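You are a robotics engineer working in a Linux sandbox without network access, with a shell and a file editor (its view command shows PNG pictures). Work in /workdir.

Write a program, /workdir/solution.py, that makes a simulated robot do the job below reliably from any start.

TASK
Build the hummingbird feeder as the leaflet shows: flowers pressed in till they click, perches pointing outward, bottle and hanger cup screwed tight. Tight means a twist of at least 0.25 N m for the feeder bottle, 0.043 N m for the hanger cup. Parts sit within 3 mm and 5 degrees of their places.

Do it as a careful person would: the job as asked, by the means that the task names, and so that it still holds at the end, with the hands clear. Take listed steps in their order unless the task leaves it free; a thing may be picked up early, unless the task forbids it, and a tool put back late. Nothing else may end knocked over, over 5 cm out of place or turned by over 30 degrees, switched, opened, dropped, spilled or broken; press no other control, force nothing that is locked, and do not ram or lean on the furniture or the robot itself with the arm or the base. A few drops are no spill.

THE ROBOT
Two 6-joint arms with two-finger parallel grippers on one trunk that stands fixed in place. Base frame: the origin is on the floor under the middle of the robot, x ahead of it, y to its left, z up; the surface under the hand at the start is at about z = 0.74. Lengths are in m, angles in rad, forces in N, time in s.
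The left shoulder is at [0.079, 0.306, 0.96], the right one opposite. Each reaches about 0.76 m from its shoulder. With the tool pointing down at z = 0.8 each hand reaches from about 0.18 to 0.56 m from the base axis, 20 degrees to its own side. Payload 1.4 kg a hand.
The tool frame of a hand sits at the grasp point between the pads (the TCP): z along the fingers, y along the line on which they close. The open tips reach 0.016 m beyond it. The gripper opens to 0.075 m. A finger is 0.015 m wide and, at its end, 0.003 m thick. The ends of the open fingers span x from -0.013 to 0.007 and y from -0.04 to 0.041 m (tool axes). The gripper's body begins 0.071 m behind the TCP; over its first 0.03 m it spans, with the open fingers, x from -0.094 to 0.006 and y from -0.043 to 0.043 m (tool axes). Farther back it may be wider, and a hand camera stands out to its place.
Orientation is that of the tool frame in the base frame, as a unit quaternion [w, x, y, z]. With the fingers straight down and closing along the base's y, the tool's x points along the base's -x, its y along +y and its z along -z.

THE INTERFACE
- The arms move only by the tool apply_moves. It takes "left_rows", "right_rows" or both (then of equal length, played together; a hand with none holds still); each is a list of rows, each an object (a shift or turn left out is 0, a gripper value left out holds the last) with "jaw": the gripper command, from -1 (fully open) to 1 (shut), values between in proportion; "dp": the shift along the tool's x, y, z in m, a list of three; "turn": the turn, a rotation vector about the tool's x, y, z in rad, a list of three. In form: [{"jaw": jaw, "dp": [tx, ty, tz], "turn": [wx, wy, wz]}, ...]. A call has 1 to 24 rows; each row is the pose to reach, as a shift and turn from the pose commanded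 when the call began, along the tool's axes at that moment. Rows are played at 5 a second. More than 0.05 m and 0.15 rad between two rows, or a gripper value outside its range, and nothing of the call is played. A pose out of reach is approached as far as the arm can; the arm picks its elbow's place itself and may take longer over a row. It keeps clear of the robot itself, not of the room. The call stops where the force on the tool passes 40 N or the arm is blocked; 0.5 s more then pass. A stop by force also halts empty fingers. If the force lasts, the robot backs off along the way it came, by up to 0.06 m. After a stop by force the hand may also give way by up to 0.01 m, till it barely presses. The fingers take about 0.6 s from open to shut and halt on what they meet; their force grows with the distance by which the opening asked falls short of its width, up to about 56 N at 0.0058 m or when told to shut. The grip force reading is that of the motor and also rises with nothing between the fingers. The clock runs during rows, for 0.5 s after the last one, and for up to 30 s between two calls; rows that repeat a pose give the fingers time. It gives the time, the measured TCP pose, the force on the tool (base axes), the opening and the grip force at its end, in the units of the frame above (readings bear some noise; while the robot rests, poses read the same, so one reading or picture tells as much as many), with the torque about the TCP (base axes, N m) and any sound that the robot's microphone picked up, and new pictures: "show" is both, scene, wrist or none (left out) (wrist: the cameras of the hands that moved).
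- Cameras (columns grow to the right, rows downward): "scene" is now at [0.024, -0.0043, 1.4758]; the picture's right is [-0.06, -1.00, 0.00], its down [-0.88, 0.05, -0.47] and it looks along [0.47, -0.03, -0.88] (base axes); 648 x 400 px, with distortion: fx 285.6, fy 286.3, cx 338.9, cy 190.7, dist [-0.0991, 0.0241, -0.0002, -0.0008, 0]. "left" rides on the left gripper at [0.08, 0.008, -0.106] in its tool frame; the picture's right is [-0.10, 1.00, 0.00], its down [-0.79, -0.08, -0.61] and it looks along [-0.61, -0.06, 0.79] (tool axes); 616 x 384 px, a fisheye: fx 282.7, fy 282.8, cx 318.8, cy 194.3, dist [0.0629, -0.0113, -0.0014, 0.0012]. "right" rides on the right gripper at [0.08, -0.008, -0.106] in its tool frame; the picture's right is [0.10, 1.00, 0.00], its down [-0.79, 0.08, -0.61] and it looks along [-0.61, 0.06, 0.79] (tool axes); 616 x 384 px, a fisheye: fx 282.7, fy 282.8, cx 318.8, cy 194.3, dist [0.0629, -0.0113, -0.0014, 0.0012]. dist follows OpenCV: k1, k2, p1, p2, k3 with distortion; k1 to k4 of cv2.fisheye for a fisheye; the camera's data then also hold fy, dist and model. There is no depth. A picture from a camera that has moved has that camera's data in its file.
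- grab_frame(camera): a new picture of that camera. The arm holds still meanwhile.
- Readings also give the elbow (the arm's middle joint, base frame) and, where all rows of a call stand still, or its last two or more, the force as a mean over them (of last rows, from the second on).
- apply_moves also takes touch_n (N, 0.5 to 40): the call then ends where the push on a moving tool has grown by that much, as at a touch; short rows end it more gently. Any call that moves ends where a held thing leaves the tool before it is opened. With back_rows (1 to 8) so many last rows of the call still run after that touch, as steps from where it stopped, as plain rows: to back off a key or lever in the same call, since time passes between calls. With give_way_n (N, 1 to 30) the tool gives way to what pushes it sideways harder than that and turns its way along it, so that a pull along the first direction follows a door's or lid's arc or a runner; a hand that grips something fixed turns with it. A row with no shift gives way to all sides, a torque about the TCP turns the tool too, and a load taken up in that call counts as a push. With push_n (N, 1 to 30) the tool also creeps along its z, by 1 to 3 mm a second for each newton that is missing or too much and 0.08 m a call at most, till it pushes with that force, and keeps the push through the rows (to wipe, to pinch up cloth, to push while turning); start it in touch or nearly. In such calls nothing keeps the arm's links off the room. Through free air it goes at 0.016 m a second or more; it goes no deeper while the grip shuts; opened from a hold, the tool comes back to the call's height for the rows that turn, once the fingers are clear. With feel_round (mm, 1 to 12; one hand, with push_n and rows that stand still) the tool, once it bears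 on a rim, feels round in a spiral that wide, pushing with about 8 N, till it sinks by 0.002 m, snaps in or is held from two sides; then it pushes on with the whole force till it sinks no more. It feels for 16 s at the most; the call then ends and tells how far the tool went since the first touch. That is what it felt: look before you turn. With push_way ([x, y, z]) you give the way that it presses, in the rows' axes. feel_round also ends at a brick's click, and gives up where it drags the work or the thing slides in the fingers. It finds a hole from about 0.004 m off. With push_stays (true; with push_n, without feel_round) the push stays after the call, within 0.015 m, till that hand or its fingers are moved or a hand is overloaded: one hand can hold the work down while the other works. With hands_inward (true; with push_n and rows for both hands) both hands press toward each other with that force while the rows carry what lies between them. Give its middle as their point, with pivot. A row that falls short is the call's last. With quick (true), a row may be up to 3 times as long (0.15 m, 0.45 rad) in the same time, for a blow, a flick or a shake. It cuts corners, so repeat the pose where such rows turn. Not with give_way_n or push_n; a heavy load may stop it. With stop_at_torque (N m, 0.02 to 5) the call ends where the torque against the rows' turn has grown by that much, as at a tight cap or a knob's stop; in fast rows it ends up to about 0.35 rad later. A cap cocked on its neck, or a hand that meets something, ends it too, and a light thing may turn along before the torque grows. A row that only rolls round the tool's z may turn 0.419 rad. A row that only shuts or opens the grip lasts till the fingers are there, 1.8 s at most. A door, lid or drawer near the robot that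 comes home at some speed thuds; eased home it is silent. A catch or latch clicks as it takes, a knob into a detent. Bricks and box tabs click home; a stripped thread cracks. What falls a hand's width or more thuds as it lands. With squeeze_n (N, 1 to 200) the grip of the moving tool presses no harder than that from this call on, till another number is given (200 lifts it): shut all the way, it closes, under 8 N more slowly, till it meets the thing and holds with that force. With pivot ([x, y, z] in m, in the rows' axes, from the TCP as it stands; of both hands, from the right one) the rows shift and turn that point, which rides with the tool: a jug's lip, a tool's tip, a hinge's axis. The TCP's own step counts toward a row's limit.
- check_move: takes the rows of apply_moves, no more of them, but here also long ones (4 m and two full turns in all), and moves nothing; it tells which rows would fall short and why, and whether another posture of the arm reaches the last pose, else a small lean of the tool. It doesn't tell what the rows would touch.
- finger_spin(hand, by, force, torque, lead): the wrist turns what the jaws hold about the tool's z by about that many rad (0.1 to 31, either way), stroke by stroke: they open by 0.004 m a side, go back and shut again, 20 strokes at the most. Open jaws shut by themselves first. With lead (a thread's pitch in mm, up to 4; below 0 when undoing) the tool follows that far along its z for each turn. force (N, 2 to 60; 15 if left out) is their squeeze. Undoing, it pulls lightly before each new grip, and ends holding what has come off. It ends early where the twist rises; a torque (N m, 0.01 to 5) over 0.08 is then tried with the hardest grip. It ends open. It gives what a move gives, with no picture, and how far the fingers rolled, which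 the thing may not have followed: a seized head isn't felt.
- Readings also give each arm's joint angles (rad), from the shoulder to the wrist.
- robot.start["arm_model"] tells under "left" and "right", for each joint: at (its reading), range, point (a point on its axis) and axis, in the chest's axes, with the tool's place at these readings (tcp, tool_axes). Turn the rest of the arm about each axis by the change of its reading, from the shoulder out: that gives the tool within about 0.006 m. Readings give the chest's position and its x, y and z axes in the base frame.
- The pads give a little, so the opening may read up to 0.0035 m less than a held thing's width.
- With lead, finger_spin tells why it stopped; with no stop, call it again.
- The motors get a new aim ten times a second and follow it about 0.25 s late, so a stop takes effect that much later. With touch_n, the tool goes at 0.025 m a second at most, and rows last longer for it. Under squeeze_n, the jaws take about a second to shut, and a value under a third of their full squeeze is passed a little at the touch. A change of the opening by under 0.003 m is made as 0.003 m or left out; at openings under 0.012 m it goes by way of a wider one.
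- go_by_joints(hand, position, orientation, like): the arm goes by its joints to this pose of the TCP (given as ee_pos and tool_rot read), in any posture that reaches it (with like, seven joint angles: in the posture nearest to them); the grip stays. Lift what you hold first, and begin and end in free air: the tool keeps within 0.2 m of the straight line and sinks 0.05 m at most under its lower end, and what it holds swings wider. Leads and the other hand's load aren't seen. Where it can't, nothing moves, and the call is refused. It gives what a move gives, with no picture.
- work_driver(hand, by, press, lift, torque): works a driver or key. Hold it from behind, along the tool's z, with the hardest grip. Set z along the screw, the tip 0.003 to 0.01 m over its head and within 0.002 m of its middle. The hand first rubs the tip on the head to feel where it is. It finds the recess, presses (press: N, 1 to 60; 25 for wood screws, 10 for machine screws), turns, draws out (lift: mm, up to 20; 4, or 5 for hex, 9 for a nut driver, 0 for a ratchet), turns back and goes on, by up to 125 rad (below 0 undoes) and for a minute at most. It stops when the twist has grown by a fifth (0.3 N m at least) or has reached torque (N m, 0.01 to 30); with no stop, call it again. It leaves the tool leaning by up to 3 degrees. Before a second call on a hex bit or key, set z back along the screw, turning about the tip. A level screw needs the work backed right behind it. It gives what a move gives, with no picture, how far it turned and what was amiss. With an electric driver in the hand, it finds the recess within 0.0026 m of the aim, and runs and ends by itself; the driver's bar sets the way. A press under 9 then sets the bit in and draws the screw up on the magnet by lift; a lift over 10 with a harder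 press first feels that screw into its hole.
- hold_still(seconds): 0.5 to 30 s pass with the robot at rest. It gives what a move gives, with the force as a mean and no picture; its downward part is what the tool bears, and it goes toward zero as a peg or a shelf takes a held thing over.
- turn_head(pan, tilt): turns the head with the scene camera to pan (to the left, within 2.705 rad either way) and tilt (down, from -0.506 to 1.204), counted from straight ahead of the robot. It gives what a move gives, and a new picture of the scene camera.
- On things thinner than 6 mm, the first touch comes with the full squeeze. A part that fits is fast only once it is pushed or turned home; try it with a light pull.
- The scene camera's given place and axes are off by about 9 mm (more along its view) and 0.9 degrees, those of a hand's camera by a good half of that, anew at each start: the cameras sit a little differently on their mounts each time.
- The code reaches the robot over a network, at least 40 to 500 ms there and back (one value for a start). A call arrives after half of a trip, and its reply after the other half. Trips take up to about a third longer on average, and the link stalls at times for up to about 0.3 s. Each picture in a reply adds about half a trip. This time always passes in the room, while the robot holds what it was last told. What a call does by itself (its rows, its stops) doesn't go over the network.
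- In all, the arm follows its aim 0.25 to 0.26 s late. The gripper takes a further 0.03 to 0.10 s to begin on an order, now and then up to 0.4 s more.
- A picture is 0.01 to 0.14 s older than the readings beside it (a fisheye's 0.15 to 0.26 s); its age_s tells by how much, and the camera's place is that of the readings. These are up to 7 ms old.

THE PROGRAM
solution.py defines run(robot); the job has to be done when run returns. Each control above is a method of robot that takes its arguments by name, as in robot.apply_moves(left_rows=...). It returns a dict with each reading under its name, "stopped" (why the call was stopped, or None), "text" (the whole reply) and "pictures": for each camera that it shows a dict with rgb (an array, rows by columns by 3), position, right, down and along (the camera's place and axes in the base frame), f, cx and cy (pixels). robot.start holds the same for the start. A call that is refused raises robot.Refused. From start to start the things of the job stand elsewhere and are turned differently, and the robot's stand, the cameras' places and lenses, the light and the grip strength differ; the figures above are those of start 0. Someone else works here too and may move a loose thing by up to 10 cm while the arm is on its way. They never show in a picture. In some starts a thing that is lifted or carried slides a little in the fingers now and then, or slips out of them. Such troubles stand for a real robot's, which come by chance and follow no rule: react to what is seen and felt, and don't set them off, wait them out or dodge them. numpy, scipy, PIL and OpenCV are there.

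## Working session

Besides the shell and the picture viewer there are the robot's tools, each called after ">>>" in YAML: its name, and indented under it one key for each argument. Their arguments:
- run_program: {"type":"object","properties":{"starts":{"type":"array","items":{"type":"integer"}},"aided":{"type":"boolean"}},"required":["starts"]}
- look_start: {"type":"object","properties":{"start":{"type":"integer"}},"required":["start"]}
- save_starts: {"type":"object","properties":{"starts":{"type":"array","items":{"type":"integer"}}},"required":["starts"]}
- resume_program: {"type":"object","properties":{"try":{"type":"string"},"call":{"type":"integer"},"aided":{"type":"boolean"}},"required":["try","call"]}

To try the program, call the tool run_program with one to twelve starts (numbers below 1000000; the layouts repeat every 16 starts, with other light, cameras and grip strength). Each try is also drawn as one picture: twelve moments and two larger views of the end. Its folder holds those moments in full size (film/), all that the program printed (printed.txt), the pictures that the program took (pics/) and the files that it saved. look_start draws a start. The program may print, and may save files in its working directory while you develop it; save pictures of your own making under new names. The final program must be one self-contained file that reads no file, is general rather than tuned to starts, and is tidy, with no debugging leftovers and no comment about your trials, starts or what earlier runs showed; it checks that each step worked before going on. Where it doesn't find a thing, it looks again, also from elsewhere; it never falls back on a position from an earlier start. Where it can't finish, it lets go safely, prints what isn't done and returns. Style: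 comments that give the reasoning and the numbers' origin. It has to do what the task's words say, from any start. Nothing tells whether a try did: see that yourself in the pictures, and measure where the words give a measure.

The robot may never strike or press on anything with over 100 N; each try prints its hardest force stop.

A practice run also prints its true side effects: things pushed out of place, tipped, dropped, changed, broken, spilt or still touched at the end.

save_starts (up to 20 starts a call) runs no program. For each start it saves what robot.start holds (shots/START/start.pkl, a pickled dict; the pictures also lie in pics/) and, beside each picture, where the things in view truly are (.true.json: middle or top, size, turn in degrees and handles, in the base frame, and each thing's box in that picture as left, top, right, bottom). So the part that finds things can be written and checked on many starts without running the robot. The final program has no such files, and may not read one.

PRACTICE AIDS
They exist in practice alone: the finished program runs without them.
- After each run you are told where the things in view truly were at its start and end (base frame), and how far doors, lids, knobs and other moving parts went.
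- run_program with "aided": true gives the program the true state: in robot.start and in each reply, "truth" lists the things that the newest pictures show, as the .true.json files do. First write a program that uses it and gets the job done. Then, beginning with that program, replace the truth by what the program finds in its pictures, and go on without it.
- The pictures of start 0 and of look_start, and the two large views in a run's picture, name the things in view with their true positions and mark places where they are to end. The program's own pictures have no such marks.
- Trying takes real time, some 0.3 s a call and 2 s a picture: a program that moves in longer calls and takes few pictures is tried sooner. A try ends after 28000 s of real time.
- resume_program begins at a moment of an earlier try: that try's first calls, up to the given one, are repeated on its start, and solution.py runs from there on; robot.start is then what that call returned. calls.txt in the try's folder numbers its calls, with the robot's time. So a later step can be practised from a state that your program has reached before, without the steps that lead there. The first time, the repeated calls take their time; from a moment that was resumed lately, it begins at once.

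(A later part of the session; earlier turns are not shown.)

```bash
cd /workdir/dev; sed -n 1,520p sol.py
```

```text
"""Build the hummingbird feeder: cover, three flowers, three perches, bottle, hanger cup.

The arms' readings are off by millimetres and degrees, the fits are below a millimetre.  So every
part has a shape model whose outline is fitted to the hand cameras' pictures, and one Kalman filter
estimates the parts' poses together with the errors of the arms and cameras.  Grasps, hand-overs
and paths are searched in that estimate.  Each step is checked by sight, sound or twist, and one that
has failed is taken up again from a fresh look at the table.

Lengths are in m, except that shapes are drawn in mm.  Costs are pure numbers that only rank choices:
about 1 is a slight drawback, 4 or more a last resort.
"""
from collections import namedtuple
from contextlib import suppress
from itertools import islice

import cv2
import numpy as np
from scipy import fft, ndimage
from scipy.spatial import Delaunay, cKDTree
from scipy.spatial.transform import Rotation

MM = 0.001
DEG = np.pi / 180
TABLE = 0.74  # its height, as the task gives it
X, Y, Z = np.eye(3)


class Failed(Exception):
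    """A step did not work; the caller may try it another way."""


class Changed(Failed):
    """A thing has turned out to lie otherwise than was planned for."""


class Blocked(Failed):
    """There is no free way for an arm, so it has not moved."""


# ---------------------------------------------------------------- frames (4 x 4, or stacks of them)

def unit(v):
    return v / (np.linalg.norm(v, axis=-1, keepdims=True) + 1e-15)


def ramp(value, zero, one):
    return np.clip((value - zero) / (one - zero), 0, 1)


def frame(rotation=np.eye(3), place=(0, 0, 0)):
    rotation, place = np.asarray(rotation), np.asarray(place)
    out = np.zeros(np.broadcast_shapes(rotation.shape[:-2], place.shape[:-1]) + (4, 4))
    out[..., :3, :3], out[..., :3, 3], out[..., 3, 3] = rotation, place, 1
    return out


def shift(x=0.0, y=0.0, z=0.0):
    return frame(place=np.stack(np.broadcast_arrays(x, y, z), -1))


def turn(axis, angle):
    cross = np.cross(np.eye(3), axis)
    angle = np.asarray(angle, float)[..., None, None]
    return frame(np.eye(3) + np.sin(angle) * cross + (1 - np.cos(angle)) * (cross @ cross))


def inverse(pose):
    back = np.swapaxes(pose[..., :3, :3], -1, -2)
    return frame(back, -(back @ pose[..., :3, 3:])[..., 0])


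def apply(pose, points):
    return np.atleast_2d(points) @ np.swapaxes(pose[..., :3, :3], -1, -2) + pose[..., None, :3, 3]


def to_twist(pose):
    """The shift and the rotation vector of a pose, as six numbers."""
    return np.concatenate([pose[..., :3, 3], Rotation.from_matrix(pose[..., :3, :3]).as_rotvec()], -1)


def from_twist(twist):
    return frame(Rotation.from_rotvec(twist[..., 3:]).as_matrix(), twist[..., :3])


def adjoint(pose):
    """Turns a small motion given in the pose's own axes into one about the base frame's origin."""
    rotation = pose[:3, :3]
    return np.block([[rotation, np.cross(np.eye(3), pose[:3, 3]) @ rotation], [np.zeros((3, 3)), rotation]])


def angle_between(a, b):
    trace = (a[..., :3, :3] * b[..., :3, :3]).sum((-1, -2))
    return np.arccos(np.clip((trace - 1) / 2, -1, 1))


def distance_between(a, b):
    return np.linalg.norm(a[..., :3, 3] - b[..., :3, 3], axis=-1)


def heading(pose):
    return np.arctan2(pose[1, 0], pose[0, 0])


def facing(direction):
    """Frames whose z points along the given unit vectors."""
    direction = np.asarray(direction, float)
    return turn(Z, np.arctan2(direction[..., 1], direction[..., 0])) @ turn(Y, np.arccos(direction[..., 2]))


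def circle(count, period=2 * np.pi):
    return np.arange(count) * period / count


def combos(*stacks):
    """The product of one frame from each stack, for every choice."""
    out = np.eye(4)[None]
    for stack in stacks:
        out = (out[:, None] @ np.reshape(stack, (1, -1, 4, 4))).reshape(-1, 4, 4)
    return out


def all_turns(directions, rolls, period=2 * np.pi):
    """Evenly spread orientations: z along a Fibonacci spiral, with several rolls about it."""
    k = np.arange(directions)
    return combos(turn(Z, k * np.pi * (3 - 5 ** 0.5)) @ turn(Y, np.arccos(1 - 2 * k / (directions - 1))),
                  turn(Z, circle(rolls, period)))


# ---------------------------------------------------------------- shapes

NOTHING, RED, YELLOW, GREEN, COPPER, CLEAR, BOARD, DARK, TINTED = range(9)


def ring(radius, count, centre=(0, 0), phase=0.0):
    """A polygon that stands for a circle: its corners lie as far outside as its sides lie inside."""
    angle = circle(count) + phase
    return np.add(centre, radius * (1 + (np.pi / count) ** 2 / 3) * np.c_[np.cos(angle), np.sin(angle)])


def polygon(half_width, count):
    angle = circle(count) + np.pi / count
    return half_width / np.cos(np.pi / count) * np.c_[np.cos(angle), np.sin(angle)]


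def oblong(x0, x1, y0, y1):
    return np.array([[x1, y1], [x0, y1], [x0, y0], [x1, y0]], float)


def lifted(loop, z):
    return np.c_[loop, np.full(len(loop), z)]


def loft(sections, hollow=False):
    """A solid through (outline, height) sections, going up its outside and down its inside."""
    loops = [lifted(*section) for section in sections]
    n, m = len(loops[0]), len(loops)
    i, j = np.arange(n), (np.arange(n) + 1) % n
    faces = []
    for k in range(m if hollow else m - 1):
        a, b = k * n, (k + 1) % m * n
        faces += [np.c_[a + i, a + j, b + j], np.c_[a + i, b + j, b + i]]
    if not hollow:
        loops += [loops[0].mean(0), loops[-1].mean(0)]
        top = (m - 1) * n
        faces += [np.c_[np.full(n, m * n), j, i], np.c_[np.full(n, m * n + 1), top + i, top + j]]
    return np.vstack(loops), np.vstack(faces)


def lathe(profile, count, centre=(0, 0), hollow=False):
    return loft([(ring(radius, count, centre), z) for radius, z in profile], hollow)


def tube(outer, inner, z0, z1, count, centre=(0, 0)):
    return lathe([(outer, z0), (outer, z1), (inner, z1), (inner, z0)], count, centre, True)


def square_tube(outer, inner, z0, z1, centre=(0, 0)):
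    return loft([(polygon(h, 4) + centre, z) for h, z in ((outer, z0), (outer, z1), (inner, z1), (inner, z0))], True)


def prism(outline, z0, z1):
    return loft([(outline, z0), (outline, z1)])


def placed(solid, pose):
    return apply(pose, solid[0]), solid[1]


def rod(a, b, radius):
    way = np.subtract(b, a)
    return placed(prism(ring(radius, 10), 0, np.linalg.norm(way)), shift(*a) @ facing(unit(way)))


def plate(outline, holes, z0, z1):
    loops = [outline] + holes
    points = np.vstack(loops)
    owner = np.repeat(np.arange(len(loops)), [len(loop) for loop in loops])
    flat = Delaunay(points).simplices
    flat = flat[~((owner[flat] == owner[flat[:, :1]]).all(1) & (owner[flat[:, 0]] > 0))]
    n = len(points)
    faces = [flat[:, ::-1], flat + n]
    for k in range(len(loops)):
        i = np.flatnonzero(owner == k)
        j = np.roll(i, 1 if k else -1)
        faces += [np.c_[i, j, j + n], np.c_[i, j + n, i + n]]
    return np.vstack([lifted(points, z0), lifted(points, z1)]), np.vstack(faces)


class Shape:
    """A triangle mesh from (solid in mm, colour) pairs, with its edges and points on its skin."""

    def __init__(self, solids):
        starts = np.cumsum([0] + [len(vertices) for (vertices, _), _ in solids])
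        self.vertices = np.vstack([vertices for (vertices, _), _ in solids]) * MM
        self.faces = np.vstack([faces + start for ((_, faces), _), start in zip(solids, starts)])
        self.colours = np.concatenate([np.full(len(faces), colour) for (_, faces), colour in solids])
        self.glossy = self.colours == TINTED
        self.colours[self.glossy] = RED
        a, b, c = np.moveaxis(self.vertices[self.faces], 1, 0)
        self.normals = unit(np.cross(b - a, c - a))
        pairs = np.sort(np.vstack([self.faces[:, [k, k - 1]] for k in range(3)]), 1)
        order = np.lexsort(pairs.T)
        sides = (order % len(self.faces)).reshape(-1, 2)
        bend = (self.normals[sides[:, 0]] * self.normals[sides[:, 1]]).sum(1)
        bent = bend < 0.99999
        self.edges, self.sides = pairs[order][::2][bent], sides[bent]
        self.sharp = bend[bent] < 0.5  # a bend of over 60 degrees shows as a crease
        self.centre = (self.vertices.min(0) + self.vertices.max(0)) / 2
        self.radius = np.linalg.norm(self.vertices - self.centre, axis=1).max()
        self._skins, self._tree = {}, None

    def skin(self, spacing):
        """Points on the surface, one for each cube of that size, and their colours."""
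        if spacing not in self._skins:
            corners = self.vertices[self.faces]
            area = np.linalg.norm(np.cross(corners[:, 1] - corners[:, 0], corners[:, 2] - corners[:, 0]), axis=1)
            face = np.repeat(np.arange(len(area)), np.ceil(2.5 * area / spacing ** 2).astype(int))
            shares = np.random.default_rng(0).dirichlet([1, 1, 1], len(face))
            points = (corners[face] * shares[..., None]).sum(1)
            keep = np.unique(np.round(points / spacing) @ [1, 1e3, 1e6], return_index=True)[1]
            self._skins[spacing] = points[keep], self.colours[face[keep]]
        return self._skins[spacing]

    def distance(self, points, limit):
        if self._tree is None:
            self._tree = cKDTree(self.skin(1.2 * MM)[0])
        return np.minimum(self._tree.query(points, distance_upper_bound=limit, eps=0.05)[0], limit)


# The sizes below come from fitting these shapes to close pictures of the parts.  A part's z runs
# up its axis as mounted, from the end that goes in first.
THIRDS = circle(3)
TUBE_CIRCLE, SOCKET_CIRCLE = 40, 65


def on_thirds(radius):
    return radius * np.c_[np.cos(THIRDS), np.sin(THIRDS)]


def basin_shape(outer=56.6, inner=53.1, foot=3, rim=26, floor=4.7, neck_outer=17.2, neck_inner=13.6, neck_top=38.6,
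                tube_outer=7.2, tube_inner=4.3, tube_top=32.2, socket_outer=8.3, socket_inner=5.3,
                socket_foot=0.9, socket_top=22.2):
    socket = square_tube(socket_outer, socket_inner, socket_foot, socket_top, (SOCKET_CIRCLE, 0))
    return Shape([(lathe([(outer, foot), (outer, rim), (inner, rim), (inner, floor)], 48), CLEAR),
                  (tube(neck_outer, neck_inner, floor, neck_top, 24), CLEAR)]
                 + [(tube(tube_outer, tube_inner, floor, tube_top, 14, c), CLEAR) for c in on_thirds(TUBE_CIRCLE)]
                 + [(placed(socket, turn(Z, a)), RED) for a in THIRDS])


def cover_shape(outer=57, thick=3, hole=8.1, collar_outer=23.3, collar_inner=18.3, top=17.6):
    holes = [ring(collar_inner + 1, 24)] + [ring(hole, 16, c) for c in on_thirds(TUBE_CIRCLE)]
    return Shape([(plate(ring(outer, 48), holes, 0, thick), RED),
                  (tube(collar_outer, collar_inner, 0.01, top, 32), RED)])


def flower_shape(stem=3.7, tip=2.3, under=15.7, top=23.5, petal=4.95, petal_circle=7.5):
    angle = circle(36)
    aside = (angle + np.pi / 6) % (np.pi / 3) - np.pi / 6
    reach = petal_circle * np.cos(aside) + np.sqrt(petal ** 2 - (petal_circle * np.sin(aside)) ** 2)
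    head = reach[:, None] * np.c_[np.cos(angle), np.sin(angle)]
    return Shape([(lathe([(tip, 0), (stem, 1.5), (stem, under + 1)], 12), YELLOW), (prism(head, under, top), YELLOW)])


def perch_shape(peg=5.05, tip=3.5, taper=2.8, under=18.8, block=6.55, top=34.2, arm_z=25, arm=33.5, bar=21.1, wire=2.5):
    return Shape([(loft([(polygon(tip, 4), 0), (polygon(peg, 4), taper), (polygon(peg, 4), under + 1)]), GREEN),
                  (prism(polygon(block, 4), under, top), GREEN),
                  (rod((0, 0, arm_z), (arm, 0, arm_z), wire), GREEN),
                  (rod((arm, -bar, arm_z), (arm, bar, arm_z), wire), GREEN)])


def bottle_shape(neck=12.6, neck_top=19.3, shoulder=22.5, belly=27.7, belly0=29, belly1=117.5, crown=18.5,
                 crown_top=132, cap=12.3, cap_top=136, stud=3.6, top=147):
    wall = [(neck, 0), (neck, neck_top), (shoulder, neck_top + 0.1),
            *((belly, z) for z in np.linspace(belly0, belly1, 5)), (crown, crown_top)]
    return Shape([(lathe(wall, 64), TINTED),
                  (lathe([(cap, crown_top + 0.01), (cap, cap_top), (stud, cap_top), (stud, top)], 20), RED)])


def cup_shape(boss=9.4, bore=5.2, under=12.9, outer=22.6, inner=20.3, rim=32.8, eye=8.6, eye_z=47, wire=1.6):
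    wall = [(bore, 9), (bore, 0), (boss, 0), (boss, under), (outer, under), (outer, rim), (inner, rim),
            (inner, under + 2)]
    hoop = lathe([(eye + wire * np.cos(a), wire * np.sin(a)) for a in circle(6)], 14, hollow=True)
    return Shape([(lathe(wall, 24), COPPER), (rod((0, 0, under), (0, 0, eye_z - eye), wire), COPPER),
                  (placed(hoop, shift(z=eye_z) @ turn(X, np.pi / 2)), COPPER)])


def board_shape(length, width, fittings):
    slab = prism(oblong(-length / 2, length / 2, -width / 2, width / 2), 0, 8)
    return Shape([(solid, BOARD) for solid in [slab] + fittings])


def rack_shape(ring_x=-46, outer=22.2, inner=14.4, top=29.6, pin_x=48, pin=2.5, pin_top=21):
    return board_shape(190, 90, [tube(outer, inner, 7, top, 20, (ring_x, 0)),
                                 prism(ring(pin, 8, (pin_x, 0)), 7, pin_top)])


def flower_board_shape(pitch=77, outer=9.2, inner=4.6, top=23):
    return board_shape(220, 60, [tube(outer, inner, 7, top, 12, (x, 0)) for x in (-pitch, 0, pitch)])


def perch_board_shape(pitch=76.6, socket_y=18.2, outer=10, inner=5.9, socket_top=23.8, post_y=-16.3, post_x=6,
                      post=3.9, top=28.6):
    places = (-pitch, 0, pitch)
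    return board_shape(230, 80, [square_tube(outer, inner, 7, socket_top, (x, socket_y)) for x in places]
                       + [prism(oblong(x - post_x, x + post_x, post_y - post, post_y + post), 7, top) for x in places])


# A finger in the tool frame, fitted to its outline in the pictures: z, its slanted edge's x (the straight
# edge is at FINGER_EDGE), and how far its inner and outer faces lie from the pad's plane.
FINGER = np.array([[-56, -96.3, 3.8, 26], [-42, -62.2, 3.1, 20.5], [-30, -45.7, 2.5, 15.4], [-20, -37.2, 1.9, 11],
                   [-10, -28.3, 1.4, 7.1], [0, -20, 0.9, 5.5], [8, -11.8, 0.4, 4], [14.8, -3.8, 0, 3]])
FINGER_EDGE = 7.6
FULL_OPENING = 0.075


def fingers_shape(opening):
    half = opening / MM / 2
    shape = Shape([(loft([(oblong(x, FINGER_EDGE, *sorted([side * (half + inner), side * (half + outer)])), z)
                          for z, x, inner, outer in FINGER]), DARK) for side in (-1, 1)])
    # The rear half is seen against the equally dark gripper, so it has no outline.
    shape.colours[shape.vertices[shape.faces, 2].min(1) < -31 * MM] = NOTHING
    return shape


# ---------------------------------------------------------------- pictures

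WOOD = np.array([0.31, 0.43])  # the table's log(R/G) and log(G/B); a camera's cast is counted from it
GLARE = 0.3  # px by which blur and glare shift a whole outline in or out (the scatter of fitted widths)
GRAZING = 0.39  # seen more flatly than this (a sine), the bottle's tinted wall mirrors the room and is not red


def chroma(image):
    logs = np.log(np.maximum(image, 0) + 4)  # the 4 keeps the grain of dark pixels from looking coloured
    return logs[..., 0] - logs[..., 1], logs[..., 1] - logs[..., 2]


def colour_cast(rgb):
    """How far a camera's colours are off, from the table, which fills most of a first picture."""
    a, b = chroma(rgb.astype(np.float32))
    wood = (a > 0.2) & (a < 0.5) & (b > 0.3) & (b < 0.65)
    if wood.sum() < 2000:
        return np.zeros(2)
    return np.array([np.median(a[wood]), np.median(b[wood])]) - WOOD


def likeness(colour, image, cast):
    """How far (0 to 1) each pixel has that colour.  Ratios of channels, so shade does not matter.

    Typical (a, b): red (1.4, 0.1), yellow (0.2, 1.5), green (-0.5, 0.5), copper (0.7, 0.85), the clear
    basin (0.18, 0.05), boards (0.2, 0.33).  The ramps run between these and the table's.
    """
    a, b = chroma(image)
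    a, b = a - cast[0], b - cast[1]
    if colour == RED:
        return ramp(a - b, 0.25, 0.7)
    if colour == YELLOW:
        return ramp(b - a, 0.35, 0.9) * ramp(a, -0.2, -0.05)
    if colour == GREEN:
        return ramp(a, 0.1, -0.3) * ramp(b, 0.08, 0.22)
    if colour == COPPER:
        return ramp(a + b, 0.85, 1.35) * ramp(abs(a - b), 0.75, 0.45)
    if colour == CLEAR:
        return ramp(b, 0.36, 0.16) * ramp(a, 0.02, 0.1) * ramp(a - b, 0.7, 0.35)
    if colour == BOARD:
        # Light thrown back by red things shifts a by more than a board does, so only steps in this tell.
        wooden = ramp(a, 0.02, 0.1) * ramp(a, 0.7, 0.55) * ramp(b, 0.12, 0.22) * ramp(b, 0.9, 0.7)
        return wooden * np.clip((WOOD[0] - a) / 0.13, -1.5, 1.5)
    return ramp(image.max(-1), 130, 50) * (0.5 + 0.5 * ramp(b, 0.4, 0.2))  # the fingers: darker and greyer than shade


def cast_rays(triangles, rays):
    """For unit rays from the origin: distance to the nearest front-facing triangle, and its index."""
    a, b, c = np.moveaxis(triangles, 1, 0)
    single = rays.astype(np.float32)
    inside = True
    for u, v in ((a, b), (b, c), (c, a)):
        inside = inside & (single @ np.cross(u, v).T.astype(np.float32) <= 0)
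    ray, face = np.nonzero(inside)
    normal = np.cross(b - a, c - a)[face]
    depth = (normal * a[face]).sum(1) / ((normal * rays[ray]).sum(1) - 1e-20)
    order = np.argsort(-depth)
    order = order[depth[order] > 0]
    distance, index = np.full(len(rays), 9.0), np.full(len(rays), -1)
    distance[ray[order]], index[ray[order]] = depth[order], face[order]
    return distance, index


class View:
    """One picture, with its lens and the pose that its camera is believed to have had."""

    def __init__(self, picture, camera, cast):
        self.image = cv2.GaussianBlur(picture["rgb"].astype(np.float32), (0, 0), 0.6)
        self.camera, self.cast, self.pose = camera, cast, camera.pose()
        self.focal = np.array([picture["f"], picture["fy"]])
        self.middle = np.array([picture["cx"], picture["cy"]])
        self.dist, self.fisheye = np.asarray(picture["dist"], float), picture["model"] == "fisheye"

    def project(self, points):
        """Pixels of points given in the camera's frame, by OpenCV's two lens models."""
        x, y, z = np.moveaxis(points, -1, 0)
        k = self.dist
        if self.fisheye:
            r = np.hypot(x, y) + 1e-12
            angle = np.arctan2(r, z)
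            gain = angle * np.polyval([k[3], k[2], k[1], k[0], 1], angle ** 2) / r
            return np.stack([x * gain, y * gain], -1) * self.focal + self.middle
        x, y = x / z, y / z
        r2 = x * x + y * y
        gain = np.polyval([k[4], k[1], k[0], 1], r2)
        return np.stack([x * gain + 2 * k[2] * x * y + k[3] * (r2 + 2 * x * x),
                         y * gain + k[2] * (r2 + 2 * y * y) + 2 * k[3] * x * y], -1) * self.focal + self.middle

    def shows(self, points):
        """Whether points in the camera's frame are in the picture; a fisheye is black beyond 1 rad."""
        pixels = self.project(points)
        return ((unit(points)[..., 2] > 0.54) & (pixels > 4).all(-1)
                & (pixels < np.array(self.image.shape[1::-1]) - 5).all(-1))

    def sample(self, pixels):
        pixels = pixels.astype(np.float32)
        return cv2.remap(self.image, pixels[..., 0], pixels[..., 1], cv2.INTER_CUBIC)

    def from_above(self, xs, ys, z):
        """The picture as it falls on a level plane (rows along x), black where it does not reach."""
        grid = np.stack(np.broadcast_arrays(xs[:, None], ys[None], z), -1)
        points = apply(inverse(self.pose), grid)
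        return self.sample(self.project(points)) * self.shows(points)[..., None]

    def onto_plane(self, points, z):
        """Where the camera sees these points against a level plane (x and y)."""
        eye = self.pose[:3, 3]
        return eye[:2] + (points[..., :2] - eye[:2]) * (z - eye[2]) / np.minimum(points[..., 2:] - eye[2], -0.01)

    def outline(self, shape, pose, bodies):
        """Visible points, 3 px apart, on a shape's silhouette and creases.  bodies: all that may hide them.

        Gives the points in the camera's frame, the way across the edge from its nearer to its farther side,
        and the colours on these two sides.
        """
        to_camera = inverse(self.pose)

        def seen(body, body_pose):
            local = to_camera @ body_pose
            vertices = apply(local, body.vertices)
            square = -((body.normals @ local[:3, :3].T) * unit(vertices[body.faces].mean(1))).sum(1)
            return vertices, square > GRAZING * body.glossy

        def cone(body, body_pose):
            centre = apply(to_camera @ body_pose, body.centre)[0]
            ratio = body.radius / np.linalg.norm(centre)
            return unit(centre), np.arcsin(ratio) if ratio < 1 else np.pi

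        vertices, front = seen(shape, pose)
        sides = front[shape.sides]
        edge = np.flatnonzero((sides[:, 0] != sides[:, 1]) | (shape.sharp & sides.all(1)))
        a, b = vertices[shape.edges[edge, 0]], vertices[shape.edges[edge, 1]]
        length = np.linalg.norm(unit(a) - unit(b), axis=1) * self.focal[0] + 1e-9
        ends = np.cumsum(length)
        step = np.clip(ends[-1] / 150, 1.5, 3.0)
        along = np.arange(step / 2, ends[-1], step)
        k = np.searchsorted(ends, along)
        points = b[k] + (a[k] - b[k]) * ((ends[k] - along) / length[k])[:, None]
        inside = self.shows(points)
        # Where it is seen nearly end on, it is too uncertain where a tinted wall begins to mirror.
        inside &= ~shape.glossy[shape.sides[edge[k], 0]] | (abs((unit(b[k] - a[k]) * unit(points)).sum(1)) < 0.8)
        points, k = points[inside], k[inside]
        across = unit(np.cross(b[k] - a[k], points))

        axis, spread = cone(shape, pose)
        triangles, colours = [], []
        for body, body_pose in bodies:
            other_axis, other_spread = cone(body, body_pose)
            if np.arccos(np.clip(axis @ other_axis, -1, 1)) < spread + other_spread:
                vertices, front = seen(body, body_pose)
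                triangles.append(vertices[body.faces[front]])
                colours.append(body.colours[front])
        triangles, colours = np.vstack(triangles), np.concatenate(colours + [[NOTHING]])
        (d0, f0), (d1, f1) = (cast_rays(triangles, unit(unit(points) + side * 0.7 / self.focal[0] * across))
                              for side in (-1, 1))
        flip = d1 < d0
        near, far = colours[np.where(flip, f1, f0)], colours[np.where(flip, f0, f1)]
        # Just inside a rounded silhouette the surface is already several mm nearer than the edge.
        depth = np.linalg.norm(points, axis=1)
        keep = ((np.maximum(d0, d1) > depth - 2 * MM) & (np.minimum(d0, d1) > depth - 12 * MM)
                & np.isin(near, shape.colours) & (near != NOTHING)
                & ((abs(d0 - d1) > 2 * MM) | shape.sharp[edge[k]] | (near != far)))
        return points[keep], np.where(flip[:, None], -across, across)[keep], near[keep], far[keep]

    def find_edges(self, pixels, normals, near, far, reach):
        """How far along its normal each edge point's match lies in the picture, and a weight for it.

        A match is a peak of the colour gradient where the shape's colour ends; shadows do not pass that.
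        """
        offsets = np.arange(-reach - 2, reach + 2.01, 0.5)
        strip = self.sample(pixels[:, None] + normals[:, None] * offsets[:, None])
        slope = np.linalg.norm(strip[:, 2:] - strip[:, :-2], axis=2)
        before, here, after = slope[:, 2:-4], slope[:, 3:-3], slope[:, 4:-2]
        offsets = offsets[4:-4]
        own = np.zeros(strip.shape[:2])
        for colour in np.unique(near):
```

```bash
cd /workdir/dev; sed -n 521,1000p sol.py
```

```text
            own[near == colour] = likeness(colour, strip[near == colour], self.cast)
        inner, outer = own[:, :-8], own[:, 8:]
        gate = ramp(np.where((near == far)[:, None], np.maximum(inner, outer), inner - outer), 0, 0.5)
        # The grain alone makes slopes of about 2 grey levels.
        gate = gate * ramp(here, 2, 7) * (here >= before) * (here > after)
        best = (gate * np.minimum(here, 40) ** 0.5 * np.exp(-(offsets / reach) ** 2)).argmax(1)
        pick = np.arange(len(best)), best
        bend = np.minimum(before[pick] - 2 * here[pick] + after[pick], -1e-6)
        return offsets[best] + np.clip(0.25 * (before[pick] - after[pick]) / bend, -0.3, 0.3), gate[pick]

    def measure(self, shape, pose, bodies, reach):
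        """Normal equations (6 x 6, 6) for the motion that lays the shape on its edges in the picture,
        and the counts of outline points (found, expected)."""
        points, across, near, far = self.outline(shape, pose, bodies)
        crease = near == far
        if crease.all():
            return np.zeros((6, 6)), np.zeros(6), np.zeros(2)
        pixels = self.project(points)
        slopes = np.stack([self.project(points + 1e-6 * axis) - pixels for axis in np.eye(3)], -1) / 1e-6
        tangent = unit((slopes @ np.cross(across, points)[..., None])[..., 0])
        normals = np.c_[tangent[:, 1], -tangent[:, 0]]
        pull = (normals[:, None] @ slopes)[:, 0]
        outward = np.sign((pull * across).sum(1))[:, None]
        offset, weight = self.find_edges(pixels, normals * outward, near, far, reach)
        # Creases are faint and close together, so they only count once the silhouette is in place.
        share = np.where(crease, 0.4 * (reach <= 3), 1.0)
        count = np.array([(share * (weight > 0.3) * ramp(abs(offset), 1.6, 0.6)).sum(), share.sum()])
        weight = weight * share / (1 + (offset / (0.4 * reach)) ** 2) ** 2
        # Neighbours share their errors (blur, glints, the shape's own): only so many count as independent.
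        weight *= min(1.0, (15 if shape.glossy.any() else 40) / share.sum()) / (0.2 * reach) ** 2
        pull = pull * outward @ self.pose[:3, :3].T
        rows = np.c_[pull, np.cross(apply(self.pose, points), pull), ~crease]
        normal, gradient = rows.T @ (rows * weight[:, None]), rows.T @ (weight * offset)
        # Glare can make a whole silhouette look wider or narrower, which must not pass for depth.
        swell = normal[:6, 6] / (normal[6, 6] + GLARE ** -2)
        return normal[:6, :6] - np.outer(swell, normal[6, :6]), gradient[:6] - swell * gradient[6], count


def match_poses(views, points, colours, turns, around, reach, heights, count, hide):
    """Poses of a body on the table that best explain the colour patches near a place, best first.

    Each turn's silhouette is drawn on a level plane and slid over the picture of that plane, by FFT.
    hide: points of other known things, whose patches are blanked.
    """
    centre = (points.min(0) + points.max(0)) / 2
    radius = np.linalg.norm(points - centre, axis=1).max()
    cell = match_cell(radius)
    size = fft.next_fast_len(int(2 * (1.15 * radius + reach) / cell) + 4, True)
    steps = (np.arange(size) - size // 2) * cell
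    plane = TABLE + min(radius / 2, 0.02)
    # A band-pass makes the score rest on outlines, so that it bears gaps and touching neighbours.
    wave = np.hypot(*np.meshgrid(fft.fftfreq(size), fft.rfftfreq(size), indexing="ij")) * 2 * np.pi
    band = (np.exp(-(0.5 * wave) ** 2) * (1 - 0.9 * np.exp(-(3 * wave) ** 2))).astype(np.float32)
    patches = []
    for view in views:
        patch = view.from_above(around[0] + steps, around[1] + steps, plane)
        free = 1 - stamp(view.onto_plane(hide, plane), around[0] + steps, around[1] + steps)
        patches.append({c: fft.rfft2((likeness(c, patch, view.cast) * free).astype(np.float32))
                        for c in np.unique(colours)})
    found = []
    slide = fft.fftfreq(size) * size * cell
    too_far = np.hypot(slide[:, None], slide) > reach
    for some in np.array_split(turns, len(turns) * max(len(points), size * size) // 400000 + 1):
        cloud = apply(some, points - centre)
        middle = np.c_[np.tile(around[:2], (len(some), 1)), TABLE - cloud[..., 2].min(1)]
        cloud += middle[:, None]
        total = np.zeros((len(heights), len(some), size, size), np.float32)
        for view, patch in zip(views, patches):
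            order = np.argsort(cloud[..., 2], axis=1) if len(patch) > 1 else np.arange(len(points))[None]
            cells = np.round((view.onto_plane(cloud, plane) - around[:2]) / cell).astype(int) + size // 2
            cells = np.take_along_axis(np.clip(cells, 0, size - 1), order[..., None], 1)
            drawn = np.zeros((len(some), size, size), np.uint8)
            drawn[np.arange(len(some))[:, None], cells[..., 0], cells[..., 1]] = colours[order]
            spectra = {c: fft.rfft2((drawn == c).astype(np.float32)) for c in patch}
            score = fft.irfft2(sum(spectra[c].conj() * band * patch[c] for c in patch), (size, size))
            score /= np.sqrt(sum(abs(s) ** 2 * band for s in spectra.values()).sum((1, 2)))[:, None, None]
            spot = np.r_[around[:2], plane]
            for k, height in enumerate(heights):
                parallax = (view.onto_plane(spot + height * Z, plane) - spot[:2]) / cell
                total[k] += np.roll(score, -np.round(parallax).astype(int), (1, 2))
        total[:, :, too_far] = -np.inf
        flat = np.moveaxis(total, 0, 1).reshape(len(some), -1)
        k, i, j = np.unravel_index(flat.argmax(1), (len(heights), size, size))
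        poses = frame(place=middle + np.c_[slide[i], slide[j], np.take(heights, k)]) @ some @ shift(*-centre)
        found += zip(flat.max(1), poses)
    best = []
    for _, pose in sorted(found, key=lambda entry: -entry[0]):
        if all(angle_between(pose, other) > 0.4 for other in best):
            best.append(pose)
        if len(best) == count:
            break
    return best


def match_cell(radius):
    """Some 28 cells across a body show its outline and keep the search quick."""
    return float(np.clip(round(radius / 14, 4), 1.5 * MM, 4 * MM))


def stamp(points, xs, ys):
    """A map over xs, ys that is 1 in and next to the cells that hold the points."""
    cells = np.round((points - [xs[0], ys[0]]) / (xs[1] - xs[0])).astype(int)
    cells = cells[(cells >= 0).all(1) & (cells < [len(xs), len(ys)]).all(1)]
    out = np.zeros((len(xs), len(ys)), np.uint8)
    out[cells[:, 0], cells[:, 1]] = 1
    return cv2.dilate(out, np.ones((3, 3), np.uint8))


# ---------------------------------------------------------------- the estimate

class Belief:
    """The joint covariance of all estimated quantities."""

    def __init__(self):
        self.nodes, self.covariance = [], np.zeros((0, 0))

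    def add(self, node, size):
        start = len(self.covariance)
        self.covariance = np.pad(self.covariance, (0, size))
        self.nodes.append(node)
        return slice(start, start + size)

    def step(self, normal, gradient):
        """One Gauss-Newton step of the iterated Kalman update; gives the covariance that it would leave."""
        drift = np.concatenate([node.drift() for node in self.nodes])
        after = np.linalg.solve(np.eye(len(drift)) + self.covariance @ normal, self.covariance)
        change = after @ (gradient + normal @ drift) - drift
        for node in self.nodes:
            node.step(change[node.slot])
        return (after + after.T) / 2

    def accept(self, covariance):
        self.covariance = covariance
        for node in self.nodes:
            node.prior = node.value


def spread(lengths, angles):
    return np.r_[np.broadcast_to(lengths, 3), np.broadcast_to(angles, 3)]


class Node:
    """A frame whose pose in its parent frame is estimated."""

    def __init__(self, belief, parent, value, deviation):
        self.belief, self.slot = belief, belief.add(self, len(deviation))
        self.reset(parent, value, deviation)

    def reset(self, parent, value, deviation):
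        self.parent, self.value, self.prior = parent, value, value
        self.belief.covariance[self.slot] = self.belief.covariance[:, self.slot] = 0
        self.loosen(deviation)

    def blur(self, deviation):
        return np.diag(np.square(deviation))

    def loosen(self, deviation):
        self.belief.covariance[self.slot, self.slot] += self.blur(deviation)

    def pose(self):
        return self.value if self.parent is None else self.parent.pose() @ self.value

    def motions(self):
        return adjoint(self.pose())

    def jacobian(self):
        """How the frame moves (about the base frame's origin) with each estimated quantity."""
        out = np.zeros((6, len(self.belief.covariance))) if self.parent is None else self.parent.jacobian()
        out[:, self.slot] += self.motions()
        return out

    def drift(self):
        return to_twist(inverse(self.prior) @ self.value)

    def step(self, change):
        self.value = self.value @ from_twist(change)


# ---------------------------------------------------------------- the arms

# Link lengths and joint ranges are those of robot.start["arm_model"], without its dummy third joint.
UPPER_ARM, FOREARM, WRIST, TOOL = 0.264, (0.245, 0.06), 0.074, (0.044, 0.1663)
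LOWEST = np.array([-2.583, -1.536, 0.035, -1.536, 0.035, -2.059])
HIGHEST = np.array([3.019, 2.059, 3.054, 1.536, 3.107, 2.059])
# From the readings while pressing on the table: each joint's spring (N m / rad), and how far it stays
# behind its aim through friction (rad).
STIFFNESS = np.array([80, 80, 80, 10, 10, 10.0])
FRICTION = np.array([3.7, 13, 6.5, 5, 7, 5]) * 1e-3
SHORT_MOVE = np.array([0.8, 1.05, 0.7, 0.85, 0.85, 0.75])  # the share of that which shows in moves of 1 to 2 mm
PLAY = 0.003  # half the first joint's backlash; gravity keeps the others' to one side
# Rough link masses (link, centre, kg): only the trend of the sag matters, its size is estimated.
MASSES = ((1, (0, 0, 0.13), 1.2), (2, (0.12, 0, 0.05), 0.9), (3, (0.05, 0, 0.03), 0.45), (4, (0, 0, 0), 0.35),
          (5, (-0.03, 0, -0.1), 0.8))
DOWN = turn(Y, np.pi)
# What the error model leaves unexplained at one posture (the residue of its fit to the cameras' views).
WOBBLE = spread(0.7 * MM, 0.004)


def link_frames(sign, q):
    """The six link frames (the last is the tool's) over the arm's foot; sign is 1 for the right arm."""
    q = np.moveaxis(q, -1, 0)
    steps = (shift(z=0.04) @ turn(Z, sign * q[0]), shift(0.02) @ turn(Y, q[1]),
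             shift(z=UPPER_ARM) @ turn(Y, q[2] - np.pi / 2), shift(FOREARM[0], 0, FOREARM[1]) @ turn(Y, q[3]),
             shift(WRIST) @ turn(Z, sign * (np.pi / 2 - q[4])),
             turn(X, sign * q[5]) @ turn(Y, np.pi / 2) @ shift(TOOL[0], 0, TOOL[1]))
    frames = [steps[0]]
    for step in steps[1:]:
        frames.append(frames[-1] @ step)
    return np.stack(frames, -3)


def joint_motions(sign, frames):
    """For each joint the motion that one rad gives (..., 6 components, 6 joints), about the frames' origin."""
    axes = np.stack([sign * frames[..., 0, :3, 2], frames[..., 1, :3, 1], frames[..., 2, :3, 1], frames[..., 3, :3, 1],
                     -sign * frames[..., 4, :3, 2], sign * frames[..., 4, :3, 0]], -2)
    points = frames[..., :3, 3][..., [0, 1, 2, 3, 4, 4], :]
    return np.swapaxes(np.concatenate([np.cross(points, axes), axes], -1), -1, -2)


def joints_for(sign, pose):
    """Inverse kinematics, elbow up; NaN where the arm is too short."""
    wrist = apply(pose, np.array([-TOOL[0], 0, -TOOL[1]]))[..., 0, :]
    swing = np.arctan2(wrist[..., 1], wrist[..., 0])
    local = turn(Z, -swing) @ pose
    yaw, pitch = np.arcsin(np.clip(local[..., 1, 2], -1, 1)), np.arctan2(-local[..., 2, 2], local[..., 0, 2])
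    out = np.hypot(wrist[..., 0], wrist[..., 1]) - 0.02 - WRIST * np.cos(pitch)
    up = wrist[..., 2] - 0.04 + WRIST * np.sin(pitch)
    span, fore = np.hypot(out, up), np.hypot(*FOREARM)
    with np.errstate(invalid="ignore"):
        shoulder = np.arctan2(out, up) - np.arccos((UPPER_ARM ** 2 + span ** 2 - fore ** 2) / (2 * UPPER_ARM * span))
        elbow = np.arccos((span ** 2 - UPPER_ARM ** 2 - fore ** 2) / (2 * UPPER_ARM * fore))
    elbow = elbow + np.arctan2(FOREARM[1], FOREARM[0])
    roll = turn(Z, -yaw) @ turn(Y, -pitch) @ local
    return np.stack([sign * swing, shoulder, elbow, (pitch - shoulder - elbow + 1.5 * np.pi) % (2 * np.pi) - np.pi,
                     np.pi / 2 - sign * yaw, sign * np.arctan2(roll[..., 2, 1], roll[..., 1, 1])], -1)


def leeway(q):
    """How far (rad) a posture is from a joint's end, a straight elbow or the wrist's gimbal lock."""
    low, high = LOWEST + [0, 0, 0.45, 0, 0.15, 0], HIGHEST - [0, 0, 0, 0, 0.15, 0]
    return np.nan_to_num(np.minimum(q - low, high - q).min(-1), nan=-9)


class Joints(Node):
    """The chain from foot to tool.  Estimated for each joint: offset, sag under load, backlash."""

    def __init__(self, belief, foot, sign):
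        # Offsets (rad), sag (rad / N m), backlash (rad) and the first joint's play, from fits to many views.
        usual = np.r_[np.zeros(6), 0, 0.4, 1.2, 3, 2, 2, 0, 0, 0, 2, 1, 0, 2.5] * 1e-3
        scatter = np.r_[25, 15, 15, 35, 25, 35, 0, 0.5, 1.2, 2.5, 2.5, 2.5, 0, 0, 0, 2, 2, 1.5, 1.2] * 1e-3
        super().__init__(belief, foot, usual, scatter)
        self.sign, self.read, self.play, self.known = sign, np.zeros(6), 0.0, (None, None, None, None)

    def causes(self, q):
        """(..., 6, 19): what each estimated quantity adds to each joint's angle at these readings."""
        frames = link_frames(self.sign, q)
        motions, load = joint_motions(self.sign, frames), np.zeros(q.shape)
        for link, centre, mass in MASSES:
            place = apply(frames[..., link, :, :], np.array(centre))[..., 0, :]
            rise = motions[..., 2, :] + motions[..., 3, :] * place[..., 1:2] - motions[..., 4, :] * place[..., :1]
            load -= 9.8 * mass * rise * (np.arange(6) <= link)
        eye = np.eye(6) + 0 * q[..., None]
        return np.concatenate([eye, eye * load[..., None], eye * np.tanh(load / 0.05)[..., None],
                               -eye[..., :1] * self.play_at(q)[..., None, None]], -1)

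    def play_at(self, q):
        return np.clip(self.play + (q[..., 0] - self.read[0]) / PLAY, -1, 1)

    def frames(self, q):
        return self.parent.pose() @ link_frames(self.sign, q + self.causes(q) @ self.value)

    def pose(self):
        inputs = (self.read, self.value, self.parent.value)
        if any(new is not old for new, old in zip(inputs, self.known)):
            self.known = inputs + (self.frames(self.read)[5],)
        return self.known[3]

    def motions(self):
        return joint_motions(self.sign, self.frames(self.read)) @ self.causes(self.read)

    def drift(self):
        return self.value - self.prior

    def step(self, change):
        self.value = self.value + change


def camera_pose(picture):
    u, _, v = np.linalg.svd(np.c_[picture["right"], picture["down"], picture["along"]])
    return frame(u @ v, picture["position"])


def eased(count):
    t = np.arange(1, count + 1) / count
    return t * t * (3 - 2 * t)


class Arm:
    """One arm: where its hand truly is, and moves that allow for its soft, sticky joints."""

    def __init__(self, robot, belief, side, sounds):
        self.robot, self.side, self.sign = robot, side, 1 if side == "right" else -1
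        self.origin = shift(0.06, -0.3 * self.sign, 0.92)
        # The spreads of the foot's and the camera's poses cover what the task says that they may be off by.
        self.foot = Node(belief, None, self.origin, spread(2 * MM, (0.012, 0.02, 0.001)))
        self.joints = Joints(belief, self.foot, self.sign)
        self.hand = Node(belief, self.joints, np.eye(4), WOBBLE)
        self.held, self.grip, self.span = None, None, 0.0  # the part in the hand, by which of its grips, how wide
        self.jaw, self.sounds, self.other = FULL_OPENING, sounds, None
        self.note(robot.start)
        self.aim = self.q
        picture = robot.start["pictures"][side]
        self.camera = Node(belief, self.hand, inverse(self.read_pose(self.q)) @ camera_pose(picture),
                           spread((4 * MM, 4 * MM, 10 * MM), 0.01))
        self.cast = colour_cast(picture["rgb"])

    @property
    def q(self):
        return self.joints.read

    def pose(self):
        return self.hand.pose()

    def read_pose(self, q):
        return self.origin @ link_frames(self.sign, q)[..., 5, :, :]

    def note(self, reply):
        """Take in a reply's readings.  The position is the steadiest of them, so it refines the angles."""
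        q = np.delete(reply[self.side + "_joint angles"], 2)
        told = frame(Rotation.from_quat(np.roll(reply[self.side + "_tool_rot"], -1)).as_matrix(),
                     reply[self.side + "_ee_pos"])
        frames = self.origin @ link_frames(self.sign, q)
        weights = 1 / spread(0.12 * MM, 0.001)  # these, and the angles' 0.0006, are the readings' rounding and noise
        rows = weights[:, None] * (adjoint(inverse(frames[5])) @ joint_motions(self.sign, frames))
        q = q + np.linalg.solve(rows.T @ rows + np.eye(6) / 0.0006 ** 2,
                                rows.T @ (weights * to_twist(inverse(frames[5]) @ told)))
        # The unexplained error belongs to a posture: it fades as the arm moves on, and a new one comes.
        keep = np.exp(-abs(q - self.q).max() / 0.4)
        covariance = self.hand.belief.covariance
        covariance[self.hand.slot] *= keep
        covariance[:, self.hand.slot] *= keep
        self.hand.loosen(WOBBLE * np.sqrt(1.03 - keep ** 2))
        self.hand.value = self.hand.prior = from_twist(keep * to_twist(self.hand.value))
        self.joints.play, self.joints.read = self.joints.play_at(q), q
        self.width = reply[self.side + "_width"]
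        self.force, self.twist = np.array(reply[self.side + "_force"]), reply[self.side + "_moment"][2]
        self.sounds.extend(word for word in ("snap", "pop") if word in reply.get("text", ""))

    def solve(self, poses):
        """The readings at which the hand truly has these poses."""
        true = joints_for(self.sign, inverse(self.foot.pose()) @ poses)
        q = true - self.joints.value[:6]
        good = leeway(q) > -0.1
        for _ in range(2):
            q[good] = true[good] - self.joints.causes(q[good]) @ self.joints.value
        return q

    def solve_near(self, poses):
        """The same close to the present posture, where the hand's present error holds too."""
        return self.solve(poses @ inverse(self.hand.value))

    def rows(self, aims):
        twists, last = to_twist(inverse(self.read_pose(self.aim)) @ self.read_pose(aims)), np.zeros(3)
        for twist in twists:  # past half a turn, a rotation vector has to run on and not flip
            twist[3:] = last = min(twist[3:], twist[3:] - 2 * np.pi * unit(twist[3:]),
                                   key=lambda way: np.linalg.norm(way - last))
        jaw = 1 - 2 * self.jaw / FULL_OPENING
        return {self.side + "_rows": [{"dp": t[:3].tolist(), "turn": t[3:].tolist(), "jaw": jaw} for t in twists]}

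    def allowed(self, corners):
        """Whether the robot, which keeps clear of itself, would go through these postures."""
        postures = np.vstack([np.linspace(a, b, 24 // len(corners) + 1)[1:]
                              for a, b in zip([self.q] + corners, corners)])
        try:
            return "short" not in self.robot.check_move(**self.rows(postures))["text"]
        except self.robot.Refused:
            return True  # too long to be checked in one go; play notices a row that falls short

    def play(self, aims, **options):
        """Send the joints' aims as rows.  Raises Failed if the robot stops or falls short on the way."""
        for some in np.array_split(aims, (len(aims) + 19) // 20):
            try:
                reply = self.robot.apply_moves(**self.rows(some), **options)
            except self.robot.Refused as refusal:
                raise Failed(f"the robot refuses a move of the {self.side} arm: {refusal}")
            self.note(reply)
            self.aim = some[-1]
            if reply["stopped"] or "out of reach" in reply["text"]:
                self.other.note(reply)
                self.take_aim()
                self.other.take_aim()  # a stop resets what both arms were told
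                raise Failed(f"the {self.side} arm stopped: {reply['stopped'] or 'out of reach'}")

    def take_aim(self):
        """After a stop the robot's commanded pose is unknown: command the present one outright."""
        for _ in range(4):
            self.aim, pose = self.q, self.read_pose(self.q)
            try:
                return self.note(self.robot.go_by_joints(
                    hand=self.side, position=pose[:3, 3].tolist(), like=np.insert(self.q, 2, 0).tolist(),
                    orientation=np.roll(Rotation.from_matrix(pose[:3, :3]).as_quat(), 1).tolist()))
            except self.robot.Refused:  # too near the robot itself: up and away from it first
                away = pose[:3, :3].T @ [0.006, -0.004 * self.sign, 0.01]
                self.note(self.robot.apply_moves(**{self.side + "_rows": [{"dp": away.tolist()}]}))

    def bearing(self, q):
        """How far the joints' aims have to lead to bear the held part."""
        if not self.held:
            return np.zeros(6)
        middle = apply(self.read_pose(q) @ self.held.value, self.held.shape.centre)[0]
        return self.winding(q, middle, self.held.kind.weight * Z)

    def lead(self, ways, q=None):
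        """What to add to the joints' aims so that they arrive, moving these ways (-1 to 1)."""
        return ways * FRICTION + self.bearing(self.q if q is None else q)

    def spaced(self, aims):
        """The aims, with more between them wherever a step would pass a row's limits (0.05 m, 0.15 rad)."""
        if not np.isfinite(aims).all():
            raise Failed(f"the {self.side} arm cannot reach that far")
        out, last = [], self.aim
        for aim in aims:
            step = to_twist(inverse(self.read_pose(last)) @ self.read_pose(aim))
            count = int(max(np.linalg.norm(step[:3]) / 0.044, np.linalg.norm(step[3:]) / 0.135)) + 1
            out += list(np.linspace(last, aim, count + 1)[1:])
            last = aim
        return np.array(out)

    def leading(self, postures):
        """Aims for these postures, each joint's leading by its friction in the way that it moves."""
        ways = np.clip((self.aim - self.q - self.lead(0)) / FRICTION, -1, 1)
        aims, last = [], self.q
        for q in postures:
            ways = np.clip(ways + (q - last) / 0.001, -1, 1)
            aims.append(q + self.lead(ways, q))
            last = q
        return np.array(aims + aims[-1:])

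    def follow(self, postures):
        self.play(self.spaced(self.leading(postures)))
        # Near itself the robot may cut a row a little short without a word; all later rows would be off by that.
        lag = self.aim - self.q - self.lead(0)
        excess = lag - np.clip(lag, -2 * FRICTION, 2 * FRICTION)
        miss = to_twist(inverse(self.read_pose(self.q)) @ self.read_pose(self.q + excess))
        if (abs(miss) > spread(5 * MM, 0.03)).any():
            self.take_aim()

    def winding(self, postures, point, force):
        """How far each joint's aim has to lead for the hand to exert this force at a point."""
        return np.r_[force, np.cross(point, force)] @ joint_motions(self.sign, self.joints.frames(postures)) / STIFFNESS

    def settle(self, held, target, allowed, tries=4):
        """Bring a frame that rides on the hand to a target, within what is allowed along and about its axes.

        The big joints stick and then jump by 2 mm or so, so the wrist makes the last, small corrections.
        Each move lands about 0.7 mm off by chance, so more tries only help by luck.
        """
        for _ in range(tries):
            pose = self.pose() @ held
            miss = to_twist(inverse(pose) @ target) / allowed
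            if abs(miss).max() < 1:
                return
            rows = adjoint(inverse(pose)) @ joint_motions(self.sign, self.joints.frames(self.q)) / allowed[:, None]
            for moving in (np.arange(6) > 2, np.ones(6, bool)):
                some = rows * moving
                step = np.linalg.solve(some.T @ some + np.eye(6) / 0.02 ** 2, some.T @ miss)
                if abs(rows @ step - miss).max() < 0.7:
                    break
            way = np.sign(step) * (abs(step) > 0.001)
            aim = self.q + step * abs(way) + self.lead(way * SHORT_MOVE)
            self.play(self.spaced([(self.aim + aim) / 2, aim, aim]))

    def travel(self, corners):
        """Straight in joint space from corner to corner, slowing at each so that the lag cuts none."""
        postures, last = [], self.q
        for q in corners:
            poses = self.read_pose(np.linspace(last, q, 9))
            steps = to_twist(inverse(poses[:-1]) @ poses[1:])
            # Each step is an eighth of the leg, and an eased move peaks at 1.5 times its mean speed.
            count = 12 * max(np.linalg.norm(steps[:, :3], axis=1).max() / 0.04,
```

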